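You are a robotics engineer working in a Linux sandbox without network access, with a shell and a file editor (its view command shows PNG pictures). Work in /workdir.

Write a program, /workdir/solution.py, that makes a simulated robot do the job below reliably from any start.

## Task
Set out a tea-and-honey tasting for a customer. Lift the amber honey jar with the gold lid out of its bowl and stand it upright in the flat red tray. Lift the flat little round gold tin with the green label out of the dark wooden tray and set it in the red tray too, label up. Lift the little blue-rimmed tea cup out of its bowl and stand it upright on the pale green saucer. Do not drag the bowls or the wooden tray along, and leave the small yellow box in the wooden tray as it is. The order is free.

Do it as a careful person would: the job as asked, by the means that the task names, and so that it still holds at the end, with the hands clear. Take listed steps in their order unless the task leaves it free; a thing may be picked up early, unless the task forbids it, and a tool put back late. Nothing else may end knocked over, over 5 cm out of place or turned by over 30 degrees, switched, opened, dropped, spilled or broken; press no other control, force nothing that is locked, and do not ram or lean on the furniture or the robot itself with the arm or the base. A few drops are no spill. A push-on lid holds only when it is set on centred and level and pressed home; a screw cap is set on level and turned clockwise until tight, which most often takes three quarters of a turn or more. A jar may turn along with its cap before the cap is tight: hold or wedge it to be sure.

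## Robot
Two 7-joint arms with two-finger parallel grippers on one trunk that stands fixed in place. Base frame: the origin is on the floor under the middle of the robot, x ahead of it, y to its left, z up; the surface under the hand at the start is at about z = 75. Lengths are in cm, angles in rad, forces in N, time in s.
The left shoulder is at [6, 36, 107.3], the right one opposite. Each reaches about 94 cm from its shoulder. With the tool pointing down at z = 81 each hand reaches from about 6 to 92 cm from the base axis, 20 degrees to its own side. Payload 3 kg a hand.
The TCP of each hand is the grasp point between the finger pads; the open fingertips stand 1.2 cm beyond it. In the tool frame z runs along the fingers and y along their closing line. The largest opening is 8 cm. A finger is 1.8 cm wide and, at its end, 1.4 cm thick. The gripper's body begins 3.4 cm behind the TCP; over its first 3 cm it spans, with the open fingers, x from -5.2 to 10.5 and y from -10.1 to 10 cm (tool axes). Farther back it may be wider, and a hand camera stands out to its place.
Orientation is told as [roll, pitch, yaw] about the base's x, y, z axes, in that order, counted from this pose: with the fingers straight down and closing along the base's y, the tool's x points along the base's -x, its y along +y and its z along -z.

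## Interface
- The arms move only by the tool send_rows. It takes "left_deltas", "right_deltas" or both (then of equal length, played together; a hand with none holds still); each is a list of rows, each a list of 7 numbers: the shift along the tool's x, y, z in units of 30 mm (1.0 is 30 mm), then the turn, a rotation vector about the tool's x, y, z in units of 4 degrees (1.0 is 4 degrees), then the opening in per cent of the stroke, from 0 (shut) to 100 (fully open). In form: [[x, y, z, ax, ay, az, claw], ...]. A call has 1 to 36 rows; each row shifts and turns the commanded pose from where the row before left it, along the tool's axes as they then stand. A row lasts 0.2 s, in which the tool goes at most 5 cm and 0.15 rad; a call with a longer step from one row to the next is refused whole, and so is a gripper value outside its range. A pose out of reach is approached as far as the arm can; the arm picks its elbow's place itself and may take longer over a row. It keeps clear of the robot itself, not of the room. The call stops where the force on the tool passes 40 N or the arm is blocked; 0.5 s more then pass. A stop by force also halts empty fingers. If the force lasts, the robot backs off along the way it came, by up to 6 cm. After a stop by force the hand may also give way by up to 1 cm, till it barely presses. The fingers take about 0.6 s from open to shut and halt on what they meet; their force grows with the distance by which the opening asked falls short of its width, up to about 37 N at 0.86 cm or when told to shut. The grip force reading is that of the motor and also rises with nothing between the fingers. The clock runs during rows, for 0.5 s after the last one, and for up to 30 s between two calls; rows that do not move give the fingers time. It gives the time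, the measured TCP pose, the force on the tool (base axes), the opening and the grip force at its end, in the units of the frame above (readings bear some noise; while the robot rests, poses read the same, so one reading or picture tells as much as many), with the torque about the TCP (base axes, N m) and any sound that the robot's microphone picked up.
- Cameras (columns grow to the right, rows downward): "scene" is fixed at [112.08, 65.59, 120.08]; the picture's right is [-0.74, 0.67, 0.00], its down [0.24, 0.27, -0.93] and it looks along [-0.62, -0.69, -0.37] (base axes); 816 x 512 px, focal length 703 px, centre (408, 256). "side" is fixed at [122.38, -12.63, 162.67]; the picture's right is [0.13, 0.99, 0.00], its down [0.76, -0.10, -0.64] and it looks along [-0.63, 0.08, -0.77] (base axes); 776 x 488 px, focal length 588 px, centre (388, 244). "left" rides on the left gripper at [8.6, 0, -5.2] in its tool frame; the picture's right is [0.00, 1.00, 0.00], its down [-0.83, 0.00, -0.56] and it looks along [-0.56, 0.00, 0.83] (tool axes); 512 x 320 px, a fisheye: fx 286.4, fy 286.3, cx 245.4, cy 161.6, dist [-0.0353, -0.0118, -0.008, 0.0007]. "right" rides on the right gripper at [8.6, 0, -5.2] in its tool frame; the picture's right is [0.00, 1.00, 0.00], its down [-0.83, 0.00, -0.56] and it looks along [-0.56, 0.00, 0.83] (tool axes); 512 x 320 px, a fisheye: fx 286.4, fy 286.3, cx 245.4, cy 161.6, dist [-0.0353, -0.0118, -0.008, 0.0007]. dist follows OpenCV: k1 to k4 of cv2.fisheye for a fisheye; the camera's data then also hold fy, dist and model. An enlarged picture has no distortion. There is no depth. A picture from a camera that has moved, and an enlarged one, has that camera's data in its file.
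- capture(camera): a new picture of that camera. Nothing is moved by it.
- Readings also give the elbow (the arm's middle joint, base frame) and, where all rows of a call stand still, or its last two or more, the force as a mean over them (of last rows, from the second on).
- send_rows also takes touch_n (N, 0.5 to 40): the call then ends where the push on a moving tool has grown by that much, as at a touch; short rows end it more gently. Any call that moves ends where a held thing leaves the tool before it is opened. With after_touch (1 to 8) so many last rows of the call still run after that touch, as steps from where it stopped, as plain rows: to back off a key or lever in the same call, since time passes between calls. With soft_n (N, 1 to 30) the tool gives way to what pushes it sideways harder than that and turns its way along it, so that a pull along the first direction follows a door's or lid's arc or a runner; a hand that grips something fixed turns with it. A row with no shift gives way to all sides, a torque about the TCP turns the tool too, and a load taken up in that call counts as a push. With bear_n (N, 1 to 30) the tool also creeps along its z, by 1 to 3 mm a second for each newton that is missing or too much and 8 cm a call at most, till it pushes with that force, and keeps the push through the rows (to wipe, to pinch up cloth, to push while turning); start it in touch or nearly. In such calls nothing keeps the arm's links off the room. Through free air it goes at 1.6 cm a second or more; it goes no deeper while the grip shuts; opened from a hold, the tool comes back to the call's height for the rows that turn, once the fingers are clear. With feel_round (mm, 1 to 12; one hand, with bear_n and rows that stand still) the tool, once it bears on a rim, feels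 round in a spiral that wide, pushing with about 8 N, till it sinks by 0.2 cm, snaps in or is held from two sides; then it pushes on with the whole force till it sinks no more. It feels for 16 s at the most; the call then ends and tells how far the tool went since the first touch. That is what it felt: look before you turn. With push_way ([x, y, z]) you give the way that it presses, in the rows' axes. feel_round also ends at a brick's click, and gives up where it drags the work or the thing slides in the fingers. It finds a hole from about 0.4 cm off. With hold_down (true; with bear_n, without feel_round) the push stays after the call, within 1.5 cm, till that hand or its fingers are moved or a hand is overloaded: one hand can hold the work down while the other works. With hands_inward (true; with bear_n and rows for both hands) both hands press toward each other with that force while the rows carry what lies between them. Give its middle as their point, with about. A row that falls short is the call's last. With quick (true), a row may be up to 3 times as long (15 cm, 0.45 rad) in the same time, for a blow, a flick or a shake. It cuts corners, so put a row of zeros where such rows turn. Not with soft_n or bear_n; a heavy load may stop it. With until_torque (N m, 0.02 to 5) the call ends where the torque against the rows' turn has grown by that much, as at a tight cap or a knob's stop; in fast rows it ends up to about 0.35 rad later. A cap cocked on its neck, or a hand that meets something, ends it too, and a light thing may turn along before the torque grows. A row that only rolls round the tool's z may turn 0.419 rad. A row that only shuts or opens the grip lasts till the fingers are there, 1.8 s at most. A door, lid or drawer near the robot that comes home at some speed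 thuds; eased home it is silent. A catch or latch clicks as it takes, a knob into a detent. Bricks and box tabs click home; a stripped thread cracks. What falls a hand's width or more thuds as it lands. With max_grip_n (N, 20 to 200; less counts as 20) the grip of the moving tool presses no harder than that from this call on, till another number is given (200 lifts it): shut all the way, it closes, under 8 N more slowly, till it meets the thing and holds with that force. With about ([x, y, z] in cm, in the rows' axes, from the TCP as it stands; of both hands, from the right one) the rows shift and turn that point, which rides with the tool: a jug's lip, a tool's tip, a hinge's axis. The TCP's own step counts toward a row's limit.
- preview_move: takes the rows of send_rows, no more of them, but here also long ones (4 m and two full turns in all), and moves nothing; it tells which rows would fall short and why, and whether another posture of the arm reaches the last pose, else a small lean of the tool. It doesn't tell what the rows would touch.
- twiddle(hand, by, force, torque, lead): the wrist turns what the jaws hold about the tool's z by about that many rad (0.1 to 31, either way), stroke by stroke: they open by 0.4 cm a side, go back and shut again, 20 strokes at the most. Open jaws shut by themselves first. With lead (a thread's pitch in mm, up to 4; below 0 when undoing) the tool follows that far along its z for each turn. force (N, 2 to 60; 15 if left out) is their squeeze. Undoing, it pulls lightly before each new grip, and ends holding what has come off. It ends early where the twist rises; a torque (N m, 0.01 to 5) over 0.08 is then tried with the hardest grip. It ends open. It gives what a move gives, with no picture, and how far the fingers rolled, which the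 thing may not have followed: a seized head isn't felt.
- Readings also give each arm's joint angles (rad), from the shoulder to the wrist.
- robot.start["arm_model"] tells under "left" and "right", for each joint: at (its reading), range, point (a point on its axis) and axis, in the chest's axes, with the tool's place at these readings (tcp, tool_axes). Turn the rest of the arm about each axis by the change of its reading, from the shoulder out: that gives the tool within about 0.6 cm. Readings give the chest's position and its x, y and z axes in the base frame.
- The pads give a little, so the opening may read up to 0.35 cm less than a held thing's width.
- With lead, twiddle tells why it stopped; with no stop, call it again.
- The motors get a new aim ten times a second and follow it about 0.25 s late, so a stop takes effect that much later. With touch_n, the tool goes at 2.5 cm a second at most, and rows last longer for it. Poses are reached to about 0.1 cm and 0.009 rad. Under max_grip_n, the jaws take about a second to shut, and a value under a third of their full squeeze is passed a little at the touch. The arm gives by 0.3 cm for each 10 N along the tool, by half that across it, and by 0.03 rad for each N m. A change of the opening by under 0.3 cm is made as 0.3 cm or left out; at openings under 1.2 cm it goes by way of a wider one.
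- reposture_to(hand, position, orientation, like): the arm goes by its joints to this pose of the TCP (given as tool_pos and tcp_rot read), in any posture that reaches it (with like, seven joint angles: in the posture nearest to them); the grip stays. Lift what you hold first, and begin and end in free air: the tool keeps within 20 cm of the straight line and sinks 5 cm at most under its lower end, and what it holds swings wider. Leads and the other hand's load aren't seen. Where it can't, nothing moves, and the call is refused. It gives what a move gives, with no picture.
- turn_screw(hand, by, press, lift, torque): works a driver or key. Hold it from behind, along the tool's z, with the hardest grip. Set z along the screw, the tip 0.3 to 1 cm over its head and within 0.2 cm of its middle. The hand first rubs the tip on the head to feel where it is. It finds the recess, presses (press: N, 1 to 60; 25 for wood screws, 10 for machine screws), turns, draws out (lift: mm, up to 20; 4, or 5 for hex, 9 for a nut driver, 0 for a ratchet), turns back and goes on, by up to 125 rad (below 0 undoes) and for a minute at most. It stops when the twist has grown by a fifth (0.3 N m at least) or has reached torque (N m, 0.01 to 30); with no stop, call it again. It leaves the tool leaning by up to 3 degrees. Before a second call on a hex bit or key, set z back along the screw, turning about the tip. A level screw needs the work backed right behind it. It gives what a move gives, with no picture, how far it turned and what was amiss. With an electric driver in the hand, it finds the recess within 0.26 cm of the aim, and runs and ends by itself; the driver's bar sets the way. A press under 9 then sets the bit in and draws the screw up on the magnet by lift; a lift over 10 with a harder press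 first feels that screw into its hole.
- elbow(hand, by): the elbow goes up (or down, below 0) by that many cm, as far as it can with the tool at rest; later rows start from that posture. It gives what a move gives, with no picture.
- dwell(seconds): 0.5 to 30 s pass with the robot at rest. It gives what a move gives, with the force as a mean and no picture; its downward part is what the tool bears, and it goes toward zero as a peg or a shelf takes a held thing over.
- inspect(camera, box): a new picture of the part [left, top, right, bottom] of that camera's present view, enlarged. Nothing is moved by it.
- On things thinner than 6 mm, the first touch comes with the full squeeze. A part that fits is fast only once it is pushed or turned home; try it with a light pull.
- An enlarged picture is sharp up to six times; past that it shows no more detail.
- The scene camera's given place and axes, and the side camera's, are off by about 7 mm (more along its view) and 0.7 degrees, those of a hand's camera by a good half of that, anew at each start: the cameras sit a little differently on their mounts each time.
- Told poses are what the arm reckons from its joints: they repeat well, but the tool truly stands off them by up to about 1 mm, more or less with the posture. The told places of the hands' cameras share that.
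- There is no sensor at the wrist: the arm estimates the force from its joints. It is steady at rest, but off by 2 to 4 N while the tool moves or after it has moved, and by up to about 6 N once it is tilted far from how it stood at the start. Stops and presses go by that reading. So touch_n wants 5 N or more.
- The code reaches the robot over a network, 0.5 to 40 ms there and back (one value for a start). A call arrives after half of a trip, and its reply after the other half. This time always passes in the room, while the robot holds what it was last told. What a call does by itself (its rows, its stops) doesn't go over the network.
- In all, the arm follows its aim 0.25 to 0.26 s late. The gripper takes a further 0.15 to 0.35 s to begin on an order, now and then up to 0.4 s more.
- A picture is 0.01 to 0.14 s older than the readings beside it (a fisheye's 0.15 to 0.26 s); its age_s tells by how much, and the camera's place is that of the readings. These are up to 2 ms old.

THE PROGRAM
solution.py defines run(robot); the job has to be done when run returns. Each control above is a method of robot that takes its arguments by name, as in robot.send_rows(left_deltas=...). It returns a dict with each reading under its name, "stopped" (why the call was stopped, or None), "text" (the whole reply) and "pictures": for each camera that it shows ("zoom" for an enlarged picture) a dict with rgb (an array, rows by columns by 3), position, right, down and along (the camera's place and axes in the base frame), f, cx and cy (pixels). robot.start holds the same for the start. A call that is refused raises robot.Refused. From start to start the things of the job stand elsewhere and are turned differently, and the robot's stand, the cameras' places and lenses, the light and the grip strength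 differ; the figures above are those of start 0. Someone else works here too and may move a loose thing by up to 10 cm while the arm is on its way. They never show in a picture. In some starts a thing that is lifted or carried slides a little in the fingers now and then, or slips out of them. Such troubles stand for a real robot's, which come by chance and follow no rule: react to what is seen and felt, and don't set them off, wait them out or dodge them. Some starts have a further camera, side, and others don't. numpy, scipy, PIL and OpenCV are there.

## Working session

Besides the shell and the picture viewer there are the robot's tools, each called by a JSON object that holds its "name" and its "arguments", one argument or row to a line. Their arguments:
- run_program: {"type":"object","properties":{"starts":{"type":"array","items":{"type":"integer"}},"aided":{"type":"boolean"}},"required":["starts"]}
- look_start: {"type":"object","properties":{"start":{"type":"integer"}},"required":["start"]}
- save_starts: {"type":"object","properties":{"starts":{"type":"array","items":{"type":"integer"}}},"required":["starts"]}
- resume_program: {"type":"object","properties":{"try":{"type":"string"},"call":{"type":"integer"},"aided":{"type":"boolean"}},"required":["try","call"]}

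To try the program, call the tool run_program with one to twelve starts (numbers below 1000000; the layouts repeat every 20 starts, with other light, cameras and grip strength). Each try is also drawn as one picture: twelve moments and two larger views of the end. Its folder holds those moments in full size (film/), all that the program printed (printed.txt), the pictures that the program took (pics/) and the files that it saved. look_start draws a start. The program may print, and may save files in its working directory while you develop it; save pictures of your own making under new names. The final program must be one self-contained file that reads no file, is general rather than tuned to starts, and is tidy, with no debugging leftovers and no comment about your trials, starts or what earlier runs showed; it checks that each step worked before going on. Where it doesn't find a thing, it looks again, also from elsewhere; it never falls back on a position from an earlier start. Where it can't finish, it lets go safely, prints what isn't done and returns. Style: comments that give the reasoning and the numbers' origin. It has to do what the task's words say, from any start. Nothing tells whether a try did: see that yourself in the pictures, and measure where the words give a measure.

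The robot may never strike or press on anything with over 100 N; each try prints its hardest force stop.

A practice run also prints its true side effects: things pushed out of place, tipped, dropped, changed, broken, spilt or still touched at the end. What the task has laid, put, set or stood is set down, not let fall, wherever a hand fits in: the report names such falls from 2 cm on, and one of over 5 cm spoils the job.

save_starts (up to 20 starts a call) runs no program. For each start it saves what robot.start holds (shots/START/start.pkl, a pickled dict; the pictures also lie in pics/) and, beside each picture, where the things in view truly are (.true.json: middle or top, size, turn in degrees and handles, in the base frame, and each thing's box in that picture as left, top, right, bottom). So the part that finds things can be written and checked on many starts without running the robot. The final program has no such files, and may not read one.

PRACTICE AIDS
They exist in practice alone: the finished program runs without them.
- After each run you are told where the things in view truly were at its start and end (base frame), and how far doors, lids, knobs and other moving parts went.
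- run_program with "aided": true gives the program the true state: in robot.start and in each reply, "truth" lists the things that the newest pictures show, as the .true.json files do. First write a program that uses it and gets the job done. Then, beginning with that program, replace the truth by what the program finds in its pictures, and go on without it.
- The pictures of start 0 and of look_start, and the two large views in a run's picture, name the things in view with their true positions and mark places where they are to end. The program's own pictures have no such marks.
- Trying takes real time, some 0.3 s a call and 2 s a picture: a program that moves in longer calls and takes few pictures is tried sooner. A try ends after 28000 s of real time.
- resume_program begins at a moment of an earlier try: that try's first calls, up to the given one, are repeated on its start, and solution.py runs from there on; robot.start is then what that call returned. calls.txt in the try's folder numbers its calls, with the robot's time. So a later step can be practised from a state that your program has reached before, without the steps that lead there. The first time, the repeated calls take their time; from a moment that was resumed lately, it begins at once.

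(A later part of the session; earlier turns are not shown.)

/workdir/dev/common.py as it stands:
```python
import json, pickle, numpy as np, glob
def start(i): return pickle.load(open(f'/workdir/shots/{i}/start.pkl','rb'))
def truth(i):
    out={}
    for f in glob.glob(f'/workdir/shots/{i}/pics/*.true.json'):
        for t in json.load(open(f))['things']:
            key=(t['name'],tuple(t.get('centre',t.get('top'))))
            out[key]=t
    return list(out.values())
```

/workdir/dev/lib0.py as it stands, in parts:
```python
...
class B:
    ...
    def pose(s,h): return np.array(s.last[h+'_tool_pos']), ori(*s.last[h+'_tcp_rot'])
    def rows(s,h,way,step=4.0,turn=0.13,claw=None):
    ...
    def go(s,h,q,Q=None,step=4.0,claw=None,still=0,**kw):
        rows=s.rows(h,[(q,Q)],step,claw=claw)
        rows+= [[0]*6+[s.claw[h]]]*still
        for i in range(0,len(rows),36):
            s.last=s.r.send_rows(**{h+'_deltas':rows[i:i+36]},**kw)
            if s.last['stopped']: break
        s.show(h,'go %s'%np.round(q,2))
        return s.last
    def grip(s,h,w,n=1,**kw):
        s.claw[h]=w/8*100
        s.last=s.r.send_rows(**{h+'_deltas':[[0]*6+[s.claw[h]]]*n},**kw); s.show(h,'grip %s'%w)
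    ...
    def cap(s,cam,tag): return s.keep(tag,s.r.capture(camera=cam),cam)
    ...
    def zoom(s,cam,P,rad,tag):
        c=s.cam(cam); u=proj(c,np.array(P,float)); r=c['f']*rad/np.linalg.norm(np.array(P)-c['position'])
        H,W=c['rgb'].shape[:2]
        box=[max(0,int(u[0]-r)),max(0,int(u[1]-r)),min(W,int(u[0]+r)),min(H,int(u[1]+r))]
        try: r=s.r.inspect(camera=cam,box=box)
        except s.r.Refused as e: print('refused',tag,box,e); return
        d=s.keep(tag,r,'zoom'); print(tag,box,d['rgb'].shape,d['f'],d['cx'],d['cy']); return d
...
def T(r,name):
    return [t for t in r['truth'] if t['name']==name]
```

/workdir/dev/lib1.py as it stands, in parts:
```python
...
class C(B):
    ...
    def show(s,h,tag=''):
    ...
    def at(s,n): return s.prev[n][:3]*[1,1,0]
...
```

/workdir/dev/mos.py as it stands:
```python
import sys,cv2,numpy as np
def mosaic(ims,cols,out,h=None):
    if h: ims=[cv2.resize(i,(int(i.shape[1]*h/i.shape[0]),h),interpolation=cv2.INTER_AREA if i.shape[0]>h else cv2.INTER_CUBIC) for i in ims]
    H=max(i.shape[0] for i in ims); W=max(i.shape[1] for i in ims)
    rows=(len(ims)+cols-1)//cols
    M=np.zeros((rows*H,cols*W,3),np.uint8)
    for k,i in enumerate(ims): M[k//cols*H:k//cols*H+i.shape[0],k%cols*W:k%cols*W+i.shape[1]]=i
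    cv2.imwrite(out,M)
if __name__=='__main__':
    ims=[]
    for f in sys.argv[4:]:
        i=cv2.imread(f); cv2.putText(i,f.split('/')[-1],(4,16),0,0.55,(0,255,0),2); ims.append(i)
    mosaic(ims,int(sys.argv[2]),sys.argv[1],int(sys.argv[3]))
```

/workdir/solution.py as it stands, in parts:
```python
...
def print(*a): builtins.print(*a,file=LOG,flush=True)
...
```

```bash
cd /workdir && grep -n -A3 "MOVED sample" runs/005_start12/log.txt runs/005_start12/printed.txt 2>/dev/null | cut -c1-220 | head -12; grep -B2 -A1 "MOVED saucer" runs/00[67]*/log.txt | cut -c1-220; grep -h "held honey" runs/00[567]*/log.txt runs/005*/printed.txt | awk '{$1=$1};1' | sort | uniq -c | sort -k1 -n -r | awk '$7+0<-2.3 || $NF>3' | head -30
python dev/mos.py dev/v1.png 4 380 runs/005_start12/p_lost[01]_tin.png runs/007_start18/p_lost[01]_tin.png runs/007_start3/p_lost[01]_tin.png runs/006_start4/p_lost[01]_tin.png; ls runs/007_start3/film
```

```text
runs/005_start12/log.txt:12:      MOVED sample tea tin [70.  17.3 76.9  0. ] -> [69.6 14.1 76.9  0. ] -85.0
runs/005_start12/log.txt-13-grip 0 l t 8.5 [70.49, 17.08, 79.76] F [0.6, -1.1, 6.3] w 0.0 g 22.0  ['stops so far: 1, the hardest at 44 N']
runs/005_start12/log.txt-14-      held sample tea tin [-0.8 -2.5 -2.9] tilt 0
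runs/005_start12/log.txt-15-go [69.7 14.6 81. ] l t 9.4 [69.63, 14.66, 80.72] F [-0.5, -2.3, -0.6] w 0.0 g 21.7  ['stops so far: 1, the hardest at 44 N']
00_0s.png
01_6s.png
02_12s.png
03_18s.png
04_24s.png
05_30s.png
06_45s.png
07_50s.png
08_56s.png
09_63s.png
10_69s.png
11_69s.png
```

View /workdir/dev/v1.png

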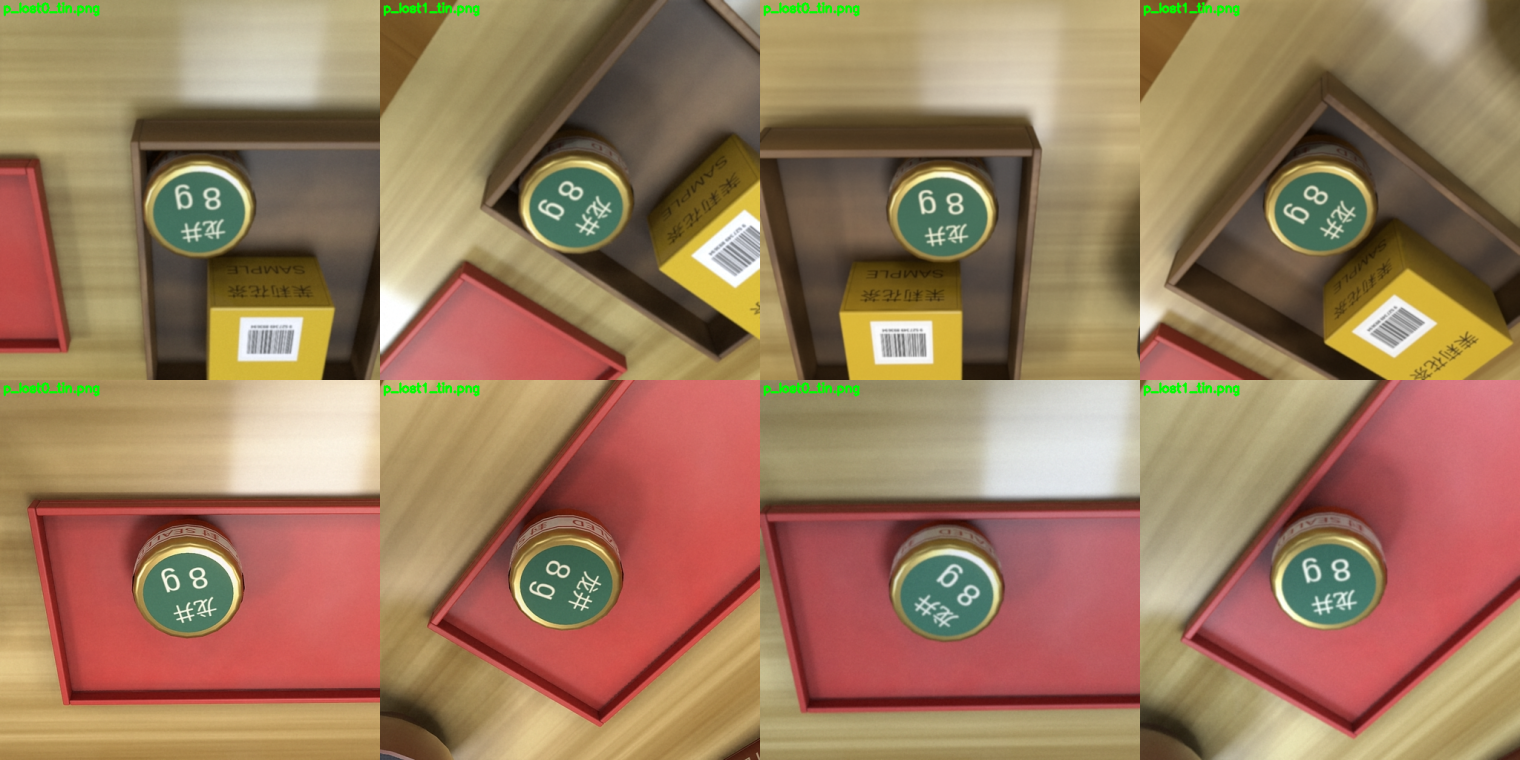

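```bash
cd /workdir && cat > dev/e5.py <<'E'
def att(head,tilt):
    u=np.array([np.cos(head),np.sin(head),0]); t=np.radians(tilt)
    z=-Z*np.cos(t)+u*np.sin(t); x=u*np.cos(t)+Z*np.sin(t)
    return np.c_[x,np.cross(z,x),z]
def bear(h,P): return np.arctan2(P[1]-(36 if h=='left' else -36),P[0]-6)
CAM=np.array([8.63,0,-5.2])
def run(robot):
    b=C(robot); b.prev={'void card tray':np.r_[T(robot.start,'void card tray bed')[0]['top'][:2],75.6,0]}; b.show('left')
    def view(h,P,dist,tilt,head=None,**kw):
        R=att(bear(h,P) if head is None else head,tilt)
        b.go(h,np.array(P)-R@[-.562,0,.827]*dist-R@CAM,R,still=2,**kw)
    for h,y in(('left',17),('right',-42)):
        b.go(h,[64,y*1.2,103],att(np.pi/2,10),claw=0)
        view(h,[76,y,75],35,34,0); b.zoom(h,b.pose(h)[0],2.2,'pads0_'+h); b.grip(h,8); b.cap(h,'survey_'+h)
    r=robot.preview_move(left_deltas=b.rows('left',[([95,-20,80],att(-.5,10))],step=100,turn=3)); print({k:v for k,v in r.items() if k not in('truth','pictures')})
    r=robot.preview_move(left_deltas=b.rows('left',[([70,10,85],att(0,10))],step=100,turn=3)); print({k:v for k,v in r.items() if k not in('truth','pictures')})
    r=robot.preview_move(left_deltas=b.rows('left',[([70,10,85],att(-2,10))],step=100,turn=3)); print({k:v for k,v in r.items() if k not in('truth','pictures')})
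    def lost(n,h):
        builtins.print('LOST',n)
        b.held=None
        b.go(h,b.pose(h)[0]*[1,1,0]+95*Z,None,claw=8,still=6)
        c=np.array(T(b.last,n)[0]['centre']); builtins.print(T(b.last,n))
        if c[2]<70: return
        for k,t in enumerate((34,10)):
            view(h,c,24,t); b.cap(h,'lostc%d_%s'%(k,n[-3:])); b.zoom(h,c,8,'lost%d_%s'%(k,n[-3:]))
    holds=lambda: b.last['left_grasp_force']>10 and b.last['left_width']>4
    h='left'; n='sample tea tin'; Q=att(0,20)
    view(h,b.at(n)+78*Z,23,30,0); b.cap(h,'tinc'); b.zoom(h,b.at(n)+78*Z,6,'tin0')
    b.go(h,b.at(n)+82*Z,Q,claw=7,still=2);  b.zoom(h,b.at(n)+78*Z,6,'tin1')
    b.go(h,b.at(n)+77.1*Z,Q,step=2,touch_n=7)
    g=lambda: b.at('void card tray')+[-1,-3,0]
    if not b.last['stopped']:
        b.held=n; b.grip(h,0)
        b.go(h,b.at(n)+81.5*Z,Q,step=1.5)
        b.go(h,g()+81.5*Z,att(bear(h,g()),20),step=2.5,still=2)
    if holds(): b.cap(h,'tinheld'); b.go(h,g()+76.3*Z,None,step=0.2,touch_n=7)
    if holds(): b.grip(h,6.2); b.held=None; b.go(h,g()+90*Z,None)
    else: lost(n,h)
    n='honey jar'; Q=att(0,10)
    view(h,b.at(n)+86*Z,20,30,0,claw=8); b.cap(h,'jarc'); b.zoom(h,b.at(n)+86*Z,7,'jar0')
    b.go(h,b.at(n)+90*Z,Q,still=2); b.zoom(h,b.at(n)+86*Z,6,'jar1'); b.go(h,b.at(n)+83.8*Z,Q,step=1.5,touch_n=7); b.held=n; b.grip(h,0)
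    b.go(h,b.at(n)+89.8*Z,Q,step=1.5)
    g=lambda: b.at('void card tray')+[-0.5,5.5,0]
    p=b.at(n); R=att(bear(h,g()),10)
    b.last=robot.send_rows(left_deltas=b.rows(h,[(p+[-4.7,-12,89.8],Q),(p+[-4.7,-22,89.8],R),(g()+89.8*Z,R)],step=2.5)+[[0]*7]*2); b.show(h,'carry')
    if holds(): b.cap(h,'jarheld'); b.go(h,g()+81.5*Z,None,step=0.25,touch_n=7)
    if holds(): b.cap(h,'jarheld2'); b.grip(h,8); b.held=None; b.go(h,g()+92*Z,None)
    else: lost(n,h)
    view(h,g()+[0,-3,80],25,34); b.cap(h,'end_left'); b.zoom(h,g()+85*Z,6,'end_jar');  b.zoom(h,b.at('sample tea tin')+78*Z,6,'end_tin')
    b.go(h,[60,30,100],att(0,20))
    h='right'; n='tea cup'
    a=bear(h,b.at(n)); Q=att(a,15); u=np.array([np.cos(a),np.sin(a),0])
    view(h,b.at(n)+80*Z,22,30); b.cap(h,'cupc'); b.zoom(h,b.at(n)+80*Z,6,'cup0')
    b.go(h,b.at(n)+84*Z,Q,claw=1.3,still=2); b.zoom(h,b.at(n)+80*Z,6,'cup1')
    b.go(h,b.at(n)+79.5*Z-0.3*u,Q,step=1.5,touch_n=7); b.held=n
    b.go(h,b.pose(h)[0]+0.05*Z,Q,claw=3.0,still=4)
    b.go(h,b.at(n)+86*Z,Q,step=1.5); b.cap(h,'cupheld')
    g=lambda: b.at('saucer')
    b.go(h,g()+86*Z,att(bear(h,g()),15),step=2.5,still=2); b.cap(h,'cupheld2'); b.go(h,g()+81.5*Z,None,step=1.5,still=2); b.cap(h,'cupheld3')
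    b.go(h,g()+78.8*Z,None,step=0.15,touch_n=6); b.cap(h,'cupheld4'); b.grip(h,1.3); b.held=None; b.go(h,b.pose(h)[0]+8*Z,None)
    view(h,g()+78*Z,23,34,claw=8); b.cap(h,'end_right'); b.zoom(h,g()+80*Z,6,'end_cup')
E
cat dev/lib0.py dev/lib1.py dev/e5.py > solution.py
```

```text
(no output)
```

{"name": "run_program", "arguments": {
  "starts": [18],
  "aided": true
}}

```text
start 18: the program ran to its end; ended at 84 s after 65 calls; force stops 0; side effects: none; picture: runs/008_start18/film.png
truly, at the start (base frame, cm): honey jar middle [79.0, 34.4, 81.6], turned -90.0 degrees; void card tray bed top [79.0, -5.0, 75.4], turned -90.0 degrees; sample tea tin middle [75.0, 17.3, 76.9], turned -90.0 degrees; tea cup middle [76.0, -25.6, 77.8], turned -90.0 degrees; saucer middle [74.1, -63.8, 75.6], turned 9.0 degrees; tea sample box middle [82.3, 17.3, 77.6], turned -90.0 degrees; tea bowl middle [76.0, -25.6, 77.9], turned -90.0 degrees; tin tray middle [79.0, 17.3, 76.5], turned -90.0 degrees; tea bowl middle [79.0, 34.4, 77.9], turned -90.0 degrees; void card tray middle [79.0, -5.0, 75.6], turned -90.0 degrees
truly, at the end (base frame, cm): honey jar middle [78.6, 0.4, 80.1], turned -116.0 degrees; void card tray bed top [79.1, -5.0, 75.4], turned -90.0 degrees; sample tea tin middle [77.9, -8.1, 76.9], turned -121.0 degrees; tea cup middle [76.0, -25.6, 77.8], turned -90.0 degrees; saucer middle [74.1, -63.8, 75.6], turned 9.0 degrees; tea sample box middle [82.3, 17.4, 77.6], turned -90.0 degrees; tea bowl middle [79.0, 34.3, 77.9], turned -90.0 degrees; air conditioner remote minus key middle [97.0, -66.1, 76.8], slid to -0.0 (shut 0.0, open 0.2); air conditioner remote plus key middle [99.4, -67.2, 76.8], slid to -0.0 (shut 0.0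, open 0.2); tin tray middle [79.0, 17.4, 76.5], turned -90.0 degrees; air conditioner remote middle [101.0, -68.0, 75.8], turned -115.0 degrees; air conditioner remote power key middle [101.7, -68.3, 76.8], slid to -0.0 (shut 0.0, open 0.2); tea tin lid middle [108.0, -54.0, 85.1], turned -90.0 degrees; weighing bowl middle [100.0, -41.0, 77.6], turned -90.0 degrees; tea bowl middle [76.0, -25.6, 77.9], turned -90.0 degrees; tea tin middle [108.0, -54.0, 80.3], turned -90.0 degrees
truly, parts that move: open gift box front flap turns from 0 (shut) to 170 (open) degrees: 100 at the start, 100 to 100 on the way, 100 at the end; open gift box rear flap turns from 0 (shut) to 170 (open) degrees: 100 at the start, 100 to 100 on the way, 100 at the end; air conditioner remote minus key slides from 0 (shut) to 2 (open) mm: -0 at the start, -0 to -0 on the way, -0 at the end; air conditioner remote plus key slides from 0 (shut) to 2 (open) mm: -0 at the start, -0 to -0 on the way, -0 at the end; air conditioner remote power key slides from 0 (shut) to 2 (open) mm: -0 at the start, -0 to -0 on the way, -0 at the end
   held honey jar [-0.1 -0.1 -2.2] tilt 0
go [79.  34.3 89.8] l t 48.5 [78.97, 34.33, 89.75] F [1.0, -0.7, -5.3] w 7.05 g 41.9  
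      held honey jar [-0.1 -0.1 -2.2] tilt 0
carry l t 52.4 [78.52, 0.43, 89.72] F [0.9, -0.1, -5.4] w 7.05 g 42.0  
      held honey jar [-0.  -0.  -2.2] tilt 0
go [78.6  0.5 81.5] l t 59.1 [78.71, 0.45, 82.34] F [-0.1, 0.4, -2.2] w 7.05 g 42.0 STOP stopped in row 31 (left hand): the force on the tool changed by as much as was asked; the commanded pose now lies on the row's line, as far along as the tool got 
      held honey jar [-0.1 -0.  -2.1] tilt 0
grip 8 l t 60.3 [78.71, 0.45, 82.36] F [-0.1, 0.7, 0.2] w 8.01 g 0.1  
      held honey jar [-0.1 -0.  -2.3] tilt 0
go [78.6  0.5 92. ] l t 61.4 [78.57, 0.51, 91.91] F [1.3, 1.2, -0.7] w 8.01 g 0.0  
go [74.92 -0.55 95.86] l t 63.1 [74.95, -0.54, 95.95] F [0.2, 1.4, -0.8] w 8.01 g 0.0  
end_jar [124, 98, 293, 267] (512, 512, 3) 772.5 373.8 187.8
end_tin [239, 79, 363, 203] (512, 512, 3) 1071.6 24.7 343.5
go [ 60  30 100] l t 65.5 [60.03, 29.98, 99.87] F [0.9, -0.2, -0.2] w 8.01 g 0.1  
go [ 72.77 -26.08  93.12] r t 66.2 [71.69, -42.1, 100.83] F [0.4, 0.5, 0.1] w 7.98 g 0.1  
cup0 [52, 111, 153, 212] (512, 512, 3) 1020.0 854.4 256.3
go [ 76.  -25.6  84. ] r t 67.7 [71.69, -42.1, 100.83] F [0.4, 0.6, 0.2] w 1.33 g 0.2  
cup1 [52, 111, 153, 212] (512, 512, 3) 1020.0 854.4 256.3
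go [ 75.7  -25.64  79.5 ] r t 68.4 [71.73, -42.01, 100.85] F [0.4, 0.2, 0.2] w 1.33 g 0.0  
go [ 71.73 -42.01 100.9 ] r t 69.6 [71.73, -42.0, 100.85] F [0.1, 0.3, 0.2] w 3.04 g 0.0  
      held tea cup [  4.3  16.4 -23. ] tilt 0
go [ 76.  -25.6  86. ] r t 70.3 [71.77, -41.71, 100.76] F [1.6, -1.7, 0.5] w 3.04 g 0.0  
      held tea cup [  4.2  16.1 -23. ] tilt 0
go [ 74.1 -63.8  86. ] r t 71.0 [71.81, -42.03, 100.61] F [1.2, 0.9, 0.6] w 3.04 g 0.0  
      held tea cup [  4.2  16.4 -22.8] tilt 0
go [ 74.1 -63.8  81.5] r t 75.9 [73.96, -63.8, 81.54] F [1.1, 0.9, -0.1] w 3.04 g 0.1  
      held tea cup [ 2.  38.2 -3.7] tilt 0
go [ 74.1 -63.8  78.8] r t 80.2 [74.06, -63.83, 78.8] F [-0.4, -0.8, 0.6] w 3.04 g 0.1  
      held tea cup [ 1.9 38.2 -1. ] tilt 0
grip 1.3 r t 81.3 [74.06, -63.83, 78.8] F [-0.4, -0.9, 0.6] w 1.33 g 0.2  
      held tea cup [ 1.9 38.2 -1. ] tilt 0
go [ 74.06 -63.83  86.8 ] r t 82.4 [74.08, -63.82, 86.78] F [0.2, -1.3, 0.9] w 1.33 g 0.0  
go [ 70.24 -62.23  91.86] r t 83.8 [70.74, -62.58, 91.26] F [-0.5, 0.0, -0.2] w 8.01 g 0.0  
end_cup [162, 87, 330, 255] (512, 512, 3) 808.9 253.9 225.3
```

```bash
cd /workdir && head -16 runs/008_start18/printed.txt | cut -c1-700; python - <<'E'
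import sys,pickle; sys.path.insert(0,'dev')
from common import *
s=start(0); print(s['arm_model']['right']['range'], s['arm_model']['right']['axis'])
for t in ['survey_left','tin1','tinheld','survey_right','cupheld','cupheld2','cupheld3','end_right']:
    d=pickle.load(open(f'runs/008_start18/p_{t}.pkl','rb'))['read']; h='right' if 'right' in t or 'cup' in t else 'left'; print(t,d[h+'_joint angles'],d[h+'_tcp_rot'],d[h+'_elbow'])
    if t=='cupheld': print(d['text'])
E
```

```text
 l t 0.0 [56.58, 18.68, 104.15] F [0.0, 0.0, 0.0] w 8.01 g 0.1  
go [ 64.   20.4 103. ] l t 3.2 [63.95, 20.39, 102.95] F [0.1, 0.0, 1.0] w 0.0 g 32.0  
go [ 71.87  17.   100.86] l t 6.7 [71.89, 17.01, 100.88] F [0.0, -1.3, -0.7] w 0.0 g 31.2  
pads0_left [182, 222, 307, 320] (512, 512, 3) 1012.3 259.6 -177.7
grip 8 l t 8.2 [71.89, 17.0, 100.89] F [0.1, -1.0, -0.9] w 7.93 g 0.0  
go [ 64.  -50.4 103. ] r t 11.5 [63.98, -50.43, 102.97] F [-0.6, -0.7, -0.8] w 0.0 g 31.3  
go [ 71.87 -42.   100.86] r t 16.6 [71.66, -42.12, 100.82] F [-0.8, -0.7, 0.2] w 0.0 g 30.9  
pads0_right [182, 222, 307, 320] (512, 512, 3) 1012.3 259.6 -177.7
grip 8 r t 18.1 [71.67, -42.12, 100.82] F [-0.7, -0.4, 0.3] w 7.98 g 0.0  
{'stopped': None, 'text': 'left hand would fall short: row 1 (row 1: the arm is stretched; short by 22.5 cm and 0.297 rad; no clear posture reaches the last pose from here)', 'left hand would fall short': 'row 1 (row 1: the arm is stretched; short by 22.5 cm and 0.297 rad; no clear posture reaches the last pose from here)'}
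{'stopped': None, 'text': 'every row is in reach', 'every row is in reach': ''}
{'stopped': None, 'text': 'left hand would fall short: row 1 (row 1: joint 7 at its end (1 is at the shoulder); short by 4.8 cm and 0.559 rad; another posture of the arm reaches the last pose)', 'left hand would fall short': 'row 1 (row 1: joint 7 at its end (1 is at the shoulder); short by 4.8 cm and 0.559 rad; another posture of the arm reaches the last pose)'}
go [71.81 17.3  92.12] l t 19.6 [71.79, 17.27, 92.02] F [0.2, 0.6, -0.9] w 7.93 g 0.1  
tin0 [170, 87, 320, 237] (512, 512, 3) 926.3 257.1 254.3
go [75.  17.3 82. ] l t 21.2 [74.98, 17.25, 81.97] F [1.0, 0.4, 0.3] w 7.05 g 0.1  
tin1 [115, 102, 372, 320] (512, 512, 3) 454.7 260.4 149.8
[[-2.86234, 2.86234], [-1.72788, 1.72788], [-2.86234, 2.86234], [0.10472, 3.03687], [-2.86234, 2.86234], [-0.57596, 3.12414], [-3.64774, 2.07694]] [[0.0, 0.0, 1.0], [-0.1486, 0.9889, 0.0], [-0.0132, -0.002, 0.9999], [-0.2268, 0.9739, -0.0011], [0.8558, 0.1988, -0.4776], [-0.227, 0.9739, -0.0015], [-0.0007, -0.0017, -1.0]]
survey_left [0.044, 0.311, 0.22, 2.016, -0.716, 0.307, -2.276] [-0.004, 0.595, 3.14] [23.19, 33.4, 134.91]
tin1 [0.005, 0.768, 0.262, 1.742, -0.679, 0.38, -2.379] [0.002, 0.344, 3.14] [33.7, 33.68, 124.52]
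tinheld [0.286, 1.234, 0.475, 0.958, -0.621, 0.707, -2.896] [-0.003, 0.353, 2.59] [35.91, 23.3, 110.8]
survey_right [1.159, 0.843, -1.391, 2.051, 1.538, 0.724, 2.075] [0.004, 0.616, -3.122] [23.29, -16.72, 127.2]
cupheld [1.166, 0.862, -1.4, 2.049, 1.553, 0.74, 2.072] [0.003, 0.616, -3.114] [23.29, -16.3, 126.8]
time_s: 70.3
left_tool_pos: [60.03, 29.97, 99.92]
left_tcp_rot: [0.0, 0.351, 3.14]
left_force: [0.5, 0.2, -0.1]
left_ft_torque: [-0.1, 0.1, 0.06]
left_width: 8.01
left_grasp_force: 0.1
left_joint angles: [-0.536, -0.047, 0.653, 2.44, -0.031, 0.389, -2.997]
left_elbow: [12.91, 34.3, 139.19]
right_tool_pos: [71.77, -41.71, 100.76]
right_tcp_rot: [0.003, 0.616, -3.114]
right_force: [1.6, -1.7, 0.5]
right_ft_torque: [-0.01, 0.33, -0.04]
right_width: 3.04
right_grasp_force: 0.0
right_joint angles: [1.166, 0.862, -1.4, 2.049, 1.553, 0.74, 2.072]
right_elbow: [23.29, -16.3, 126.8]
right hand out of reach, approached as far as the arm can: row 1 (row 1: joint 7 at its end (1 is at the shoulder); short by 1.1 cm and 0.017 rad)
right joints allow a turn about the tool's z of: [0.0, -5.76]
chest position: [-0.01, -0.01, 107.3]
chest axes: [[1.0, 0.0, 0.0001], [0.0, 1.0, 0.0], [-0.0001, 0.0, 1.0]]
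cupheld2 [1.166, 0.908, -1.422, 2.046, 1.587, 0.78, 2.065] [0.003, 0.616, -3.114] [23.6, -15.59, 125.81]
cupheld3 [0.456, 1.229, -1.073, 1.679, 1.955, 0.881, 1.648] [0.003, 0.616, -3.114] [37.13, -28.88, 114.19]
end_right [0.559, 0.873, -1.016, 1.88, 1.58, 0.527, 2.07] [-0.003, 0.599, 2.808] [32.6, -27.6, 124.3]
```

```bash
cd /workdir && cat >> dev/lib1.py <<'E'
import builtins
LOG=open('log.txt','w')
def print(*a): builtins.print(*a,file=LOG,flush=True)
E
python - <<'E'
s=open('dev/e5.py').read()
s=s.replace("att(np.pi/2,10)","att(np.sign(y)*np.pi/2,10)").replace(",35,34,0)",",35,25,0)").replace("23,30,0)","23,25,0)").replace("20,30,0,","20,25,0,").replace("25,34)","25,25)").replace("22,30)","22,25)").replace("23,34,","23,25,").replace("(34,10)","(25,0)")
s='\n'.join(l for l in s.split('\n') if 'preview_move' not in l)
open('dev/e5.py','w').write(s)
E
cat dev/lib0.py dev/lib1.py dev/e5.py > solution.py
```

```text
(no output)
```

{"name": "run_program", "arguments": {
  "starts": [0,1,2,3,4,5,7,12],
  "aided": true
}}

```text
start 0: the program ran to its end; ended at 85 s after 62 calls; force stops 0; side effects: none; picture: runs/009_start0/film.png
truly, at the start (base frame, cm): honey jar middle [74.0, 34.3, 81.6], turned -90.0 degrees; void card tray bed top [74.0, -5.0, 75.4], turned -90.0 degrees; sample tea tin middle [70.0, 17.3, 76.9], turned -90.0 degrees; tea cup middle [71.0, -25.7, 77.8], turned -90.0 degrees; saucer middle [65.1, -46.7, 75.6], turned 57.0 degrees; tea sample box middle [77.3, 17.3, 77.6], turned -90.0 degrees; tea bowl middle [74.0, 34.3, 77.9], turned -90.0 degrees; tin tray middle [74.0, 17.3, 76.5], turned -90.0 degrees; tea bowl middle [71.0, -25.7, 77.9], turned -90.0 degrees; void card tray middle [74.0, -5.0, 75.6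], turned -90.0 degrees; open gift box front flap middle [96.2, 12.0, 91.2], turned to 100.0 degrees (shut 0.0, open 170.0); tea box sleeve middle [92.0, 35.0, 75.1], turned -92.0 degrees
truly, at the end (base frame, cm): honey jar middle [73.6, 0.5, 80.1], turned -117.0 degrees; void card tray bed top [74.0, -5.0, 75.4], turned -90.0 degrees; sample tea tin middle [73.0, -7.9, 76.9], turned -123.0 degrees; tea cup middle [65.4, -46.8, 78.3], turned -111.0 degrees; saucer middle [65.1, -46.7, 75.6], turned 57.0 degrees; tea sample box middle [77.3, 17.3, 77.6], turned -90.0 degrees; tea bowl middle [71.0, -25.7, 77.9], turned -90.0 degrees; tea bowl middle [74.0, 34.4, 77.9], turned -90.0 degrees; tin tray middle [74.0, 17.3, 76.5], turned -90.0 degrees; weighing bowl middle [95.0, -41.0, 77.6], turned -90.0 degrees; air conditioner remote minus key middle [92.0, -66.2, 76.8], slid to -0.0 (shut 0.0, open 0.2); air conditioner remote plus key middle [94.4, -67.3, 76.8], slid to -0.0 (shut 0.0, open 0.2); tea box sleeve middle [92.0, 35.0, 75.1], turned -92.0 degrees; open gift box front flap middle [96.2, 12.0, 91.2], turned to 100.0 degrees (shut 0.0, open 170.0); tea tin middle [103.0, -54.0, 80.3], turned -90.0 degrees; air conditioner remote middle [96.0, -68.0, 75.8], turned -115.0 degrees
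truly, parts that move: open gift box front flap turns from 0 (shut) to 170 (open) degrees: 100 at the start, 100 to 100 on the way, 100 at the end; open gift box rear flap turns from 0 (shut) to 170 (open) degrees: 100 at the start, 100 to 100 on the way, 100 at the end; air conditioner remote minus key slides from 0 (shut) to 2 (open) mm: -0 at the start, -0 to -0 on the way, -0 at the end; tea scale tare key slides from 0 (shut) to 2 (open) mm: -0 at the start, -0 to -0 on the way, -0 at the end; air conditioner remote plus key slides from 0 (shut) to 2 (open) mm: -0 at the start, -0 to -0 on the way, -0 at the end

start 1: the program ran to its end; ended at 84 s after 62 calls; force stops 0; side effects: none; picture: runs/009_start1/film.png
truly, at the start (base frame, cm): honey jar middle [74.0, 39.3, 81.6], turned -90.0 degrees; void card tray bed top [74.0, 0.0, 75.4], turned -90.0 degrees; sample tea tin middle [70.0, 22.3, 76.9], turned -90.0 degrees; tea cup middle [71.0, -20.7, 77.8], turned -90.0 degrees; saucer middle [70.6, -54.7, 75.6], turned -80.0 degrees; tea sample box middle [77.3, 22.3, 77.6], turned -90.0 degrees; tea bowl middle [71.0, -20.7, 77.9], turned -90.0 degrees; tin tray middle [74.0, 22.3, 76.5], turned -90.0 degrees; void card tray middle [74.0, 0.0, 75.6], turned -90.0 degrees; weighing bowl middle [95.0, -36.0, 77.6], turned -90.0 degrees
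truly, at the end (base frame, cm): honey jar middle [73.5, 5.6, 80.1], turned -114.0 degrees; void card tray bed top [74.0, 0.0, 75.4], turned -90.0 degrees; sample tea tin middle [72.9, -3.0, 76.9], turned -120.0 degrees; tea cup middle [70.9, -54.7, 78.3], turned -123.0 degrees; saucer middle [70.6, -54.7, 75.6], turned -80.0 degrees; tea sample box middle [77.3, 22.3, 77.6], turned -90.0 degrees; tea bowl middle [74.0, 39.3, 77.9], turned -90.0 degrees; air conditioner remote minus key middle [92.0, -61.2, 76.8], slid to -0.0 (shut 0.0, open 0.2); tin tray middle [74.0, 22.3, 76.5], turned -90.0 degrees; air conditioner remote plus key middle [94.4, -62.3, 76.8], slid to -0.0 (shut 0.0, open 0.2); air conditioner remote middle [96.0, -63.0, 75.8], turned -115.0 degrees; air conditioner remote power key middle [96.7, -63.4, 76.8], slid to -0.0 (shut 0.0, open 0.2); tea tin lid middle [103.0, -49.0, 85.1], turned -90.0 degrees; weighing bowl middle [95.0, -36.0, 77.6], turned -90.0 degrees; tea bowl middle [71.0, -20.7, 77.9], turned -90.0 degrees; tea tin middle [103.0, -49.0, 80.3], turned -90.0 degrees
truly, parts that move: open gift box front flap turns from 0 (shut) to 170 (open) degrees: 100 at the start, 100 to 100 on the way, 100 at the end; open gift box rear flap turns from 0 (shut) to 170 (open) degrees: 100 at the start, 100 to 100 on the way, 100 at the end; air conditioner remote minus key slides from 0 (shut) to 2 (open) mm: -0 at the start, -0 to -0 on the way, -0 at the end; air conditioner remote plus key slides from 0 (shut) to 2 (open) mm: -0 at the start, -0 to -0 on the way, -0 at the end; air conditioner remote power key slides from 0 (shut) to 2 (open) mm: -0 at the start, -0 to -0 on the way, -0 at the end; tea scale tare key slides from 0 (shut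) to 2 (open) mm: -0 at the start, -0 to -0 on the way, -0 at the end

start 2: the program ran to its end; ended at 86 s after 62 calls; force stops 0; side effects: none; picture: runs/009_start2/film.png
truly, at the start (base frame, cm): honey jar middle [79.0, 39.3, 81.6], turned -90.0 degrees; void card tray bed top [79.0, 0.0, 75.4], turned -90.0 degrees; sample tea tin middle [75.0, 22.3, 76.9], turned -90.0 degrees; tea cup middle [76.0, -20.7, 77.8], turned -90.0 degrees; saucer middle [85.6, -53.8, 75.6], turned -169.0 degrees; tea sample box middle [82.3, 22.3, 77.6], turned -90.0 degrees; tea bowl middle [76.0, -20.7, 77.9], turned -90.0 degrees; tin tray middle [79.0, 22.3, 76.5], turned -90.0 degrees; tea bowl middle [79.0, 39.3, 77.9], turned -90.0 degrees
truly, at the end (base frame, cm): honey jar middle [78.5, 5.4, 80.1], turned -113.0 degrees; void card tray bed top [79.0, 0.0, 75.4], turned -90.0 degrees; sample tea tin middle [77.8, -3.0, 76.9], turned -119.0 degrees; tea cup middle [86.0, -53.8, 78.3], turned -119.0 degrees; saucer middle [85.6, -53.8, 75.6], turned -169.0 degrees; tea sample box middle [82.3, 22.3, 77.6], turned -90.0 degrees; air conditioner remote minus key middle [97.0, -61.2, 76.8], slid to -0.0 (shut 0.0, open 0.2); air conditioner remote plus key middle [99.4, -62.3, 76.8], slid to -0.0 (shut 0.0, open 0.2); tea tin lid middle [108.0, -49.0, 85.1], turned -90.0 degrees; air conditioner remote power key middle [101.7, -63.4, 76.8], slid to -0.0 (shut 0.0, open 0.2); air conditioner remote middle [101.0, -63.0, 75.8], turned -115.0 degrees; tea tin middle [108.0, -49.0, 80.3], turned -90.0 degrees; weighing bowl middle [100.0, -36.0, 77.6], turned -90.0 degrees; tea bowl middle [79.0, 39.3, 77.9], turned -90.0 degrees; tin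 tray middle [79.0, 22.3, 76.5], turned -90.0 degrees; tea scale tare key middle [112.2, -39.4, 77.8], slid to -0.0 (shut 0.0, open 0.2)
truly, parts that move: open gift box front flap turns from 0 (shut) to 170 (open) degrees: 100 at the start, 100 to 100 on the way, 100 at the end; open gift box rear flap turns from 0 (shut) to 170 (open) degrees: 100 at the start, 100 to 100 on the way, 100 at the end; air conditioner remote minus key slides from 0 (shut) to 2 (open) mm: -0 at the start, -0 to -0 on the way, -0 at the end; air conditioner remote plus key slides from 0 (shut) to 2 (open) mm: -0 at the start, -0 to -0 on the way, -0 at the end; air conditioner remote power key slides from 0 (shut) to 2 (open) mm: -0 at the start, -0 to -0 on the way, -0 at the end; tea scale tare key slides from 0 (shut) to 2 (open) mm: -0 at the start, -0 to -0 on the way, -0 at the end

start 3: the program ran to its end; ended at 81 s after 65 calls; force stops 0; side effects: none; picture: runs/009_start3/film.png
truly, at the start (base frame, cm): honey jar middle [79.0, 39.3, 81.6], turned -90.0 degrees; void card tray bed top [79.0, 0.0, 75.4], turned -90.0 degrees; sample tea tin middle [75.0, 22.3, 76.9], turned -90.0 degrees; tea cup middle [76.0, -20.7, 77.8], turned -90.0 degrees; saucer middle [87.9, -37.4, 75.6], turned -3.0 degrees; tea sample box middle [82.3, 22.3, 77.6], turned -90.0 degrees; tea bowl middle [76.0, -20.7, 77.9], turned -90.0 degrees; void card tray middle [79.0, 0.0, 75.6], turned -90.0 degrees
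truly, at the end (base frame, cm): honey jar middle [78.5, 5.5, 80.1], turned -111.0 degrees; void card tray bed top [79.0, 0.0, 75.4], turned -90.0 degrees; sample tea tin middle [77.5, -0.6, 76.9], turned -114.0 degrees; tea cup middle [88.2, -37.3, 78.3], turned -105.0 degrees; saucer middle [87.9, -37.4, 75.6], turned -2.0 degrees; tea sample box middle [82.3, 22.3, 77.6], turned -90.0 degrees; weighing bowl middle [100.0, -36.0, 77.6], turned -90.0 degrees; tea bowl middle [76.0, -20.7, 77.9], turned -90.0 degrees; tea tin lid middle [108.0, -49.0, 85.1], turned -90.0 degrees; tea tin middle [108.0, -49.0, 80.3], turned -90.0 degrees; bamboo tea scoop middle [105.0, -23.0, 76.0], turned -90.0 degrees; tea scale tare key middle [112.2, -39.4, 77.8], slid to -0.0 (shut 0.0, open 0.2); air conditioner remote minus key middle [97.0, -61.2, 76.8], slid to -0.0 (shut 0.0, open 0.2); tea bowl middle [79.0, 39.3, 77.9], turned -90.0 degrees; tin tray middle [79.0, 22.3, 76.5], turned -90.0 degrees; air conditioner remote plus key middle [99.4, -62.3, 76.8], slid to -0.0 (shut 0.0, open 0.2)
truly, parts that move: open gift box front flap turns from 0 (shut) to 170 (open) degrees: 100 at the start, 100 to 100 on the way, 100 at the end; open gift box rear flap turns from 0 (shut) to 170 (open) degrees: 100 at the start, 100 to 100 on the way, 100 at the end; air conditioner remote minus key slides from 0 (shut) to 2 (open) mm: -0 at the start, -0 to -0 on the way, -0 at the end; air conditioner remote plus key slides from 0 (shut) to 2 (open) mm: -0 at the start, -0 to -0 on the way, -0 at the end; air conditioner remote power key slides from 0 (shut) to 2 (open) mm: -0 at the start, -0 to -0 on the way, -0 at the end; tea scale tare key slides from 0 (shut) to 2 (open) mm: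 -0 at the start, -0 to -0 on the way, -0 at the end
LOST sample tea tin
[{'name': 'sample tea tin', 'centre': [77.5, -0.3, 76.9], 'size': [5.2, 5.2, 3.0], 'yaw': -115.0, 'tilt': 0, 'foot_top_z': [75.4, 78.4]}]

start 4: the program ran to its end; ended at 87 s after 62 calls; force stops 0; side effects: none; picture: runs/009_start4/film.png
truly, at the start (base frame, cm): honey jar middle [74.0, 29.3, 81.6], turned -90.0 degrees; void card tray bed top [74.0, -10.0, 75.4], turned -90.0 degrees; sample tea tin middle [70.0, 12.3, 76.9], turned -90.0 degrees; tea cup middle [71.0, -30.7, 77.8], turned -90.0 degrees; saucer middle [69.4, -67.7, 75.6], turned -7.0 degrees; tea sample box middle [77.3, 12.3, 77.6], turned -90.0 degrees; tea bowl middle [71.0, -30.7, 77.9], turned -90.0 degrees; tin tray middle [74.0, 12.3, 76.5], turned -90.0 degrees; void card tray middle [74.0, -10.0, 75.6], turned -90.0 degrees; tea bowl middle [74.0, 29.3, 77.9], turned -90.0 degrees
truly, at the end (base frame, cm): honey jar middle [73.7, -4.5, 80.1], turned -121.0 degrees; void card tray bed top [74.0, -10.0, 75.4], turned -90.0 degrees; sample tea tin middle [73.0, -13.1, 76.9], turned -126.0 degrees; tea cup middle [69.8, -67.8, 78.3], turned -124.0 degrees; saucer middle [69.4, -67.7, 75.6], turned -7.0 degrees; tea sample box middle [77.3, 12.3, 77.6], turned -90.0 degrees; tea bowl middle [74.0, 29.3, 77.9], turned -90.0 degrees; air conditioner remote minus key middle [92.0, -71.2, 76.8], slid to -0.0 (shut 0.0, open 0.2); air conditioner remote plus key middle [94.4, -72.3, 76.8], slid to -0.0 (shut 0.0, open 0.2); tin tray middle [74.0, 12.3, 76.5], turned -90.0 degrees; air conditioner remote middle [96.0, -73.0, 75.8], turned -115.0 degrees; air conditioner remote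 power key middle [96.7, -73.4, 76.8], slid to -0.0 (shut 0.0, open 0.2); tea tin lid middle [103.0, -59.0, 85.1], turned -90.0 degrees; weighing bowl middle [95.0, -46.0, 77.6], turned -90.0 degrees; tea tin middle [103.0, -59.0, 80.3], turned -90.0 degrees; tea bowl middle [71.0, -30.7, 77.9], turned -90.0 degrees
truly, parts that move: open gift box front flap turns from 0 (shut) to 170 (open) degrees: 100 at the start, 100 to 100 on the way, 100 at the end; open gift box rear flap turns from 0 (shut) to 170 (open) degrees: 100 at the start, 100 to 100 on the way, 100 at the end; tea scale tare key slides from 0 (shut) to 2 (open) mm: -0 at the start, -0 to -0 on the way, -0 at the end; air conditioner remote minus key slides from 0 (shut) to 2 (open) mm: -0 at the start, -0 to -0 on the way, -0 at the end; air conditioner remote plus key slides from 0 (shut) to 2 (open) mm: -0 at the start, -0 to -0 on the way, -0 at the end; air conditioner remote power key slides from 0 (shut) to 2 (open) mm: -0 at the start, -0 to -0 on the way, -0 at the end

start 5: the program ran to its end; ended at 82 s after 65 calls; force stops 0; side effects: sample tea tin was let fall 2 cm into its place; picture: runs/009_start5/film.png
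truly, at the start (base frame, cm): honey jar middle [74.0, 34.4, 81.6], turned -90.0 degrees; void card tray bed top [74.0, -5.0, 75.4], turned -90.0 degrees; sample tea tin middle [70.0, 17.3, 76.9], turned -90.0 degrees; tea cup middle [71.0, -25.6, 77.8], turned -90.0 degrees; saucer middle [66.9, -58.4, 75.6], turned -119.0 degrees; tea sample box middle [77.3, 17.3, 77.6], turned -90.0 degrees; tin tray middle [74.0, 17.3, 76.5], turned -90.0 degrees; open gift box front flap middle [96.2, 12.0, 91.2], turned to 100.0 degrees (shut 0.0, open 170.0); tea bowl middle [74.0, 34.4, 77.9], turned -90.0 degrees; tea bowl middle [71.0, -25.6, 77.9], turned -90.0 degrees; void card tray middle [74.0, -5.0, 75.6], turned -90.0 degrees
truly, at the end (base frame, cm): honey jar middle [73.7, 0.5, 80.1], turned -111.0 degrees; void card tray bed top [74.0, -5.0, 75.4], turned -90.0 degrees; sample tea tin middle [69.9, 17.1, 76.9], turned -90.0 degrees; tea cup middle [67.3, -58.3, 78.3], turned -126.0 degrees; saucer middle [66.9, -58.4, 75.6], turned -119.0 degrees; tea sample box middle [77.3, 17.3, 77.6], turned -90.0 degrees; tea bowl middle [74.0, 34.4, 77.9], turned -90.0 degrees; tin tray middle [74.0, 17.3, 76.5], turned -90.0 degrees; air conditioner remote minus key middle [92.0, -66.1, 76.8], slid to -0.0 (shut 0.0, open 0.2); air conditioner remote plus key middle [94.4, -67.2, 76.8], slid to -0.0 (shut 0.0, open 0.2); tea bowl middle [71.0, -25.6, 77.9], turned -90.0 degrees; air conditioner remote middle [96.0, -68.0, 75.8], turned -115.0 degrees; air conditioner remote power key middle [96.7, -68.3, 76.8], slid to -0.0 (shut 0.0, open 0.2); weighing bowl middle [95.0, -41.0, 77.6], turned -90.0 degrees; tea tin lid middle [103.0, -54.0, 85.1], turned -90.0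 degrees; tea tin middle [103.0, -54.0, 80.3], turned -90.0 degrees
truly, parts that move: open gift box front flap turns from 0 (shut) to 170 (open) degrees: 100 at the start, 100 to 100 on the way, 100 at the end; open gift box rear flap turns from 0 (shut) to 170 (open) degrees: 100 at the start, 100 to 100 on the way, 100 at the end; air conditioner remote minus key slides from 0 (shut) to 2 (open) mm: -0 at the start, -0 to -0 on the way, -0 at the end; tea scale tare key slides from 0 (shut) to 2 (open) mm: -0 at the start, -0 to -0 on the way, -0 at the end; air conditioner remote plus key slides from 0 (shut) to 2 (open) mm: -0 at the start, -0 to -0 on the way, -0 at the end; air conditioner remote power key slides from 0 (shut) to 2 (open) mm: -0 at the start, -0 to -0 on the way, -0 at the end
LOST sample tea tin
[{'name': 'sample tea tin', 'centre': [69.9, 17.1, 76.9], 'size': [5.2, 5.2, 3.0], 'yaw': -90.0, 'tilt': 0, 'foot_top_z': [75.4, 78.4]}]

start 7: the program ran to its end; ended at 86 s after 62 calls; force stops 0; side effects: none; picture: runs/009_start7/film.png
truly, at the start (base frame, cm): honey jar middle [79.0, 39.3, 81.6], turned -90.0 degrees; void card tray bed top [79.0, 0.0, 75.4], turned -90.0 degrees; sample tea tin middle [75.0, 22.3, 76.9], turned -90.0 degrees; tea cup middle [76.0, -20.7, 77.8], turned -90.0 degrees; saucer middle [82.4, -57.4, 75.6], turned 129.0 degrees; tea sample box middle [82.3, 22.3, 77.6], turned -90.0 degrees; tin tray middle [79.0, 22.3, 76.5], turned -90.0 degrees; tea bowl middle [79.0, 39.3, 77.9], turned -90.0 degrees; void card tray middle [79.0, 0.0, 75.6], turned -90.0 degrees; tea bowl middle [76.0, -20.7, 77.9], turned -90.0 degrees; open gift box front flap middle [101.2, 17.0, 91.2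], turned to 100.0 degrees (shut 0.0, open 170.0)
truly, at the end (base frame, cm): honey jar middle [78.6, 5.5, 80.1], turned -113.0 degrees; void card tray bed top [79.0, 0.0, 75.4], turned -90.0 degrees; sample tea tin middle [78.1, -3.0, 76.9], turned -118.0 degrees; tea cup middle [82.8, -57.4, 78.3], turned -125.0 degrees; saucer middle [82.4, -57.4, 75.6], turned 129.0 degrees; tea sample box middle [82.3, 22.3, 77.6], turned -90.0 degrees; air conditioner remote minus key middle [97.0, -61.2, 76.8], slid to -0.0 (shut 0.0, open 0.2); air conditioner remote plus key middle [99.4, -62.3, 76.8], slid to -0.0 (shut 0.0, open 0.2); air conditioner remote middle [101.0, -63.0, 75.8], turned -115.0 degrees; air conditioner remote power key middle [101.7, -63.4, 76.8], slid to -0.0 (shut 0.0, open 0.2); tea tin lid middle [108.0, -49.0, 85.1], turned -90.0 degrees; tea bowl middle [79.0, 39.3, 77.9], turned -90.0 degrees; tea tin middle [108.0, -49.0, 80.3], turned -90.0 degrees; tin tray middle [79.0, 22.3, 76.5], turned -90.0 degrees; weighing bowl middle [100.0, -36.0, 77.6], turned -90.0 degrees; tea scale tare key middle [112.2, -39.4, 77.8], slid to -0.0 (shut 0.0, open 0.2)
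truly, parts that move: open gift box front flap turns from 0 (shut) to 170 (open) degrees: 100 at the start, 100 to 100 on the way, 100 at the end; open gift box rear flap turns from 0 (shut) to 170 (open) degrees: 100 at the start, 100 to 100 on the way, 100 at the end; air conditioner remote minus key slides from 0 (shut) to 2 (open) mm: -0 at the start, -0 to -0 on the way, -0 at the end; air conditioner remote plus key slides from 0 (shut) to 2 (open) mm: -0 at the start, -0 to -0 on the way, -0 at the end; air conditioner remote power key slides from 0 (shut) to 2 (open) mm: -0 at the start, -0 to -0 on the way, -0 at the end; tea scale tare key slides from 0 (shut) to 2 (open) mm: -0 at the start, -0 to -0 on the way, -0 at the end

start 12: the program ran to its end; ended at 85 s after 62 calls; force stops 0; side effects: none; picture: runs/009_start12/film.png
truly, at the start (base frame, cm): honey jar middle [74.0, 34.4, 81.6], turned -90.0 degrees; void card tray bed top [74.0, -5.0, 75.4], turned -90.0 degrees; sample tea tin middle [70.0, 17.3, 76.9], turned -90.0 degrees; tea cup middle [71.0, -25.6, 77.8], turned -90.0 degrees; saucer middle [71.4, -60.3, 75.6], turned -74.0 degrees; tea sample box middle [77.3, 17.3, 77.6], turned -90.0 degrees; tea bowl middle [71.0, -25.6, 77.9], turned -90.0 degrees; tin tray middle [74.0, 17.3, 76.5], turned -90.0 degrees; tea bowl middle [74.0, 34.4, 77.9], turned -90.0 degrees; void card tray middle [74.0, -5.0, 75.6], turned -90.0 degrees
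truly, at the end (base frame, cm): honey jar middle [73.7, 0.4, 80.1], turned -117.0 degrees; void card tray bed top [74.1, -5.0, 75.4], turned -90.0 degrees; sample tea tin middle [73.1, -8.2, 76.9], turned -124.0 degrees; tea cup middle [71.8, -60.3, 78.3], turned -123.0 degrees; saucer middle [71.4, -60.3, 75.6], turned -74.0 degrees; tea sample box middle [77.3, 17.4, 77.6], turned -90.0 degrees; tea bowl middle [74.0, 34.4, 77.9], turned -90.0 degrees; air conditioner remote minus key middle [92.0, -66.1, 76.8], slid to -0.0 (shut 0.0, open 0.2); air conditioner remote plus key middle [94.4, -67.2, 76.8], slid to -0.0 (shut 0.0, open 0.2); tin tray middle [74.0, 17.4, 76.5], turned -90.0 degrees; air conditioner remote middle [96.0, -68.0, 75.8], turned -115.0 degrees; air conditioner remote power key middle [96.7, -68.3, 76.8], slid to -0.0 (shut 0.0, open 0.2); tea tin lid middle [103.0, -54.0, 85.1], turned -90.0 degrees; weighing bowl middle [95.0, -41.0, 77.6], turned -90.0 degrees; tea tin middle [103.0, -54.0, 80.3], turned -90.0 degrees; tea bowl middle [71.0, -25.6, 77.9], turned -90.0 degrees
truly, parts that move: open gift box front flap turns from 0 (shut) to 170 (open) degrees: 100 at the start, 100 to 100 on the way, 100 at the end; open gift box rear flap turns from 0 (shut) to 170 (open) degrees: 100 at the start, 100 to 100 on the way, 100 at the end; air conditioner remote minus key slides from 0 (shut) to 2 (open) mm: -0 at the start, -0 to -0 on the way, -0 at the end; tea scale tare key slides from 0 (shut) to 2 (open) mm: -0 at the start, -0 to -0 on the way, -0 at the end; air conditioner remote plus key slides from 0 (shut) to 2 (open) mm: -0 at the start, -0 to -0 on the way, -0 at the end; air conditioner remote power key slides from 0 (shut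) to 2 (open) mm: -0 at the start, -0 to -0 on the way, -0 at the end
```

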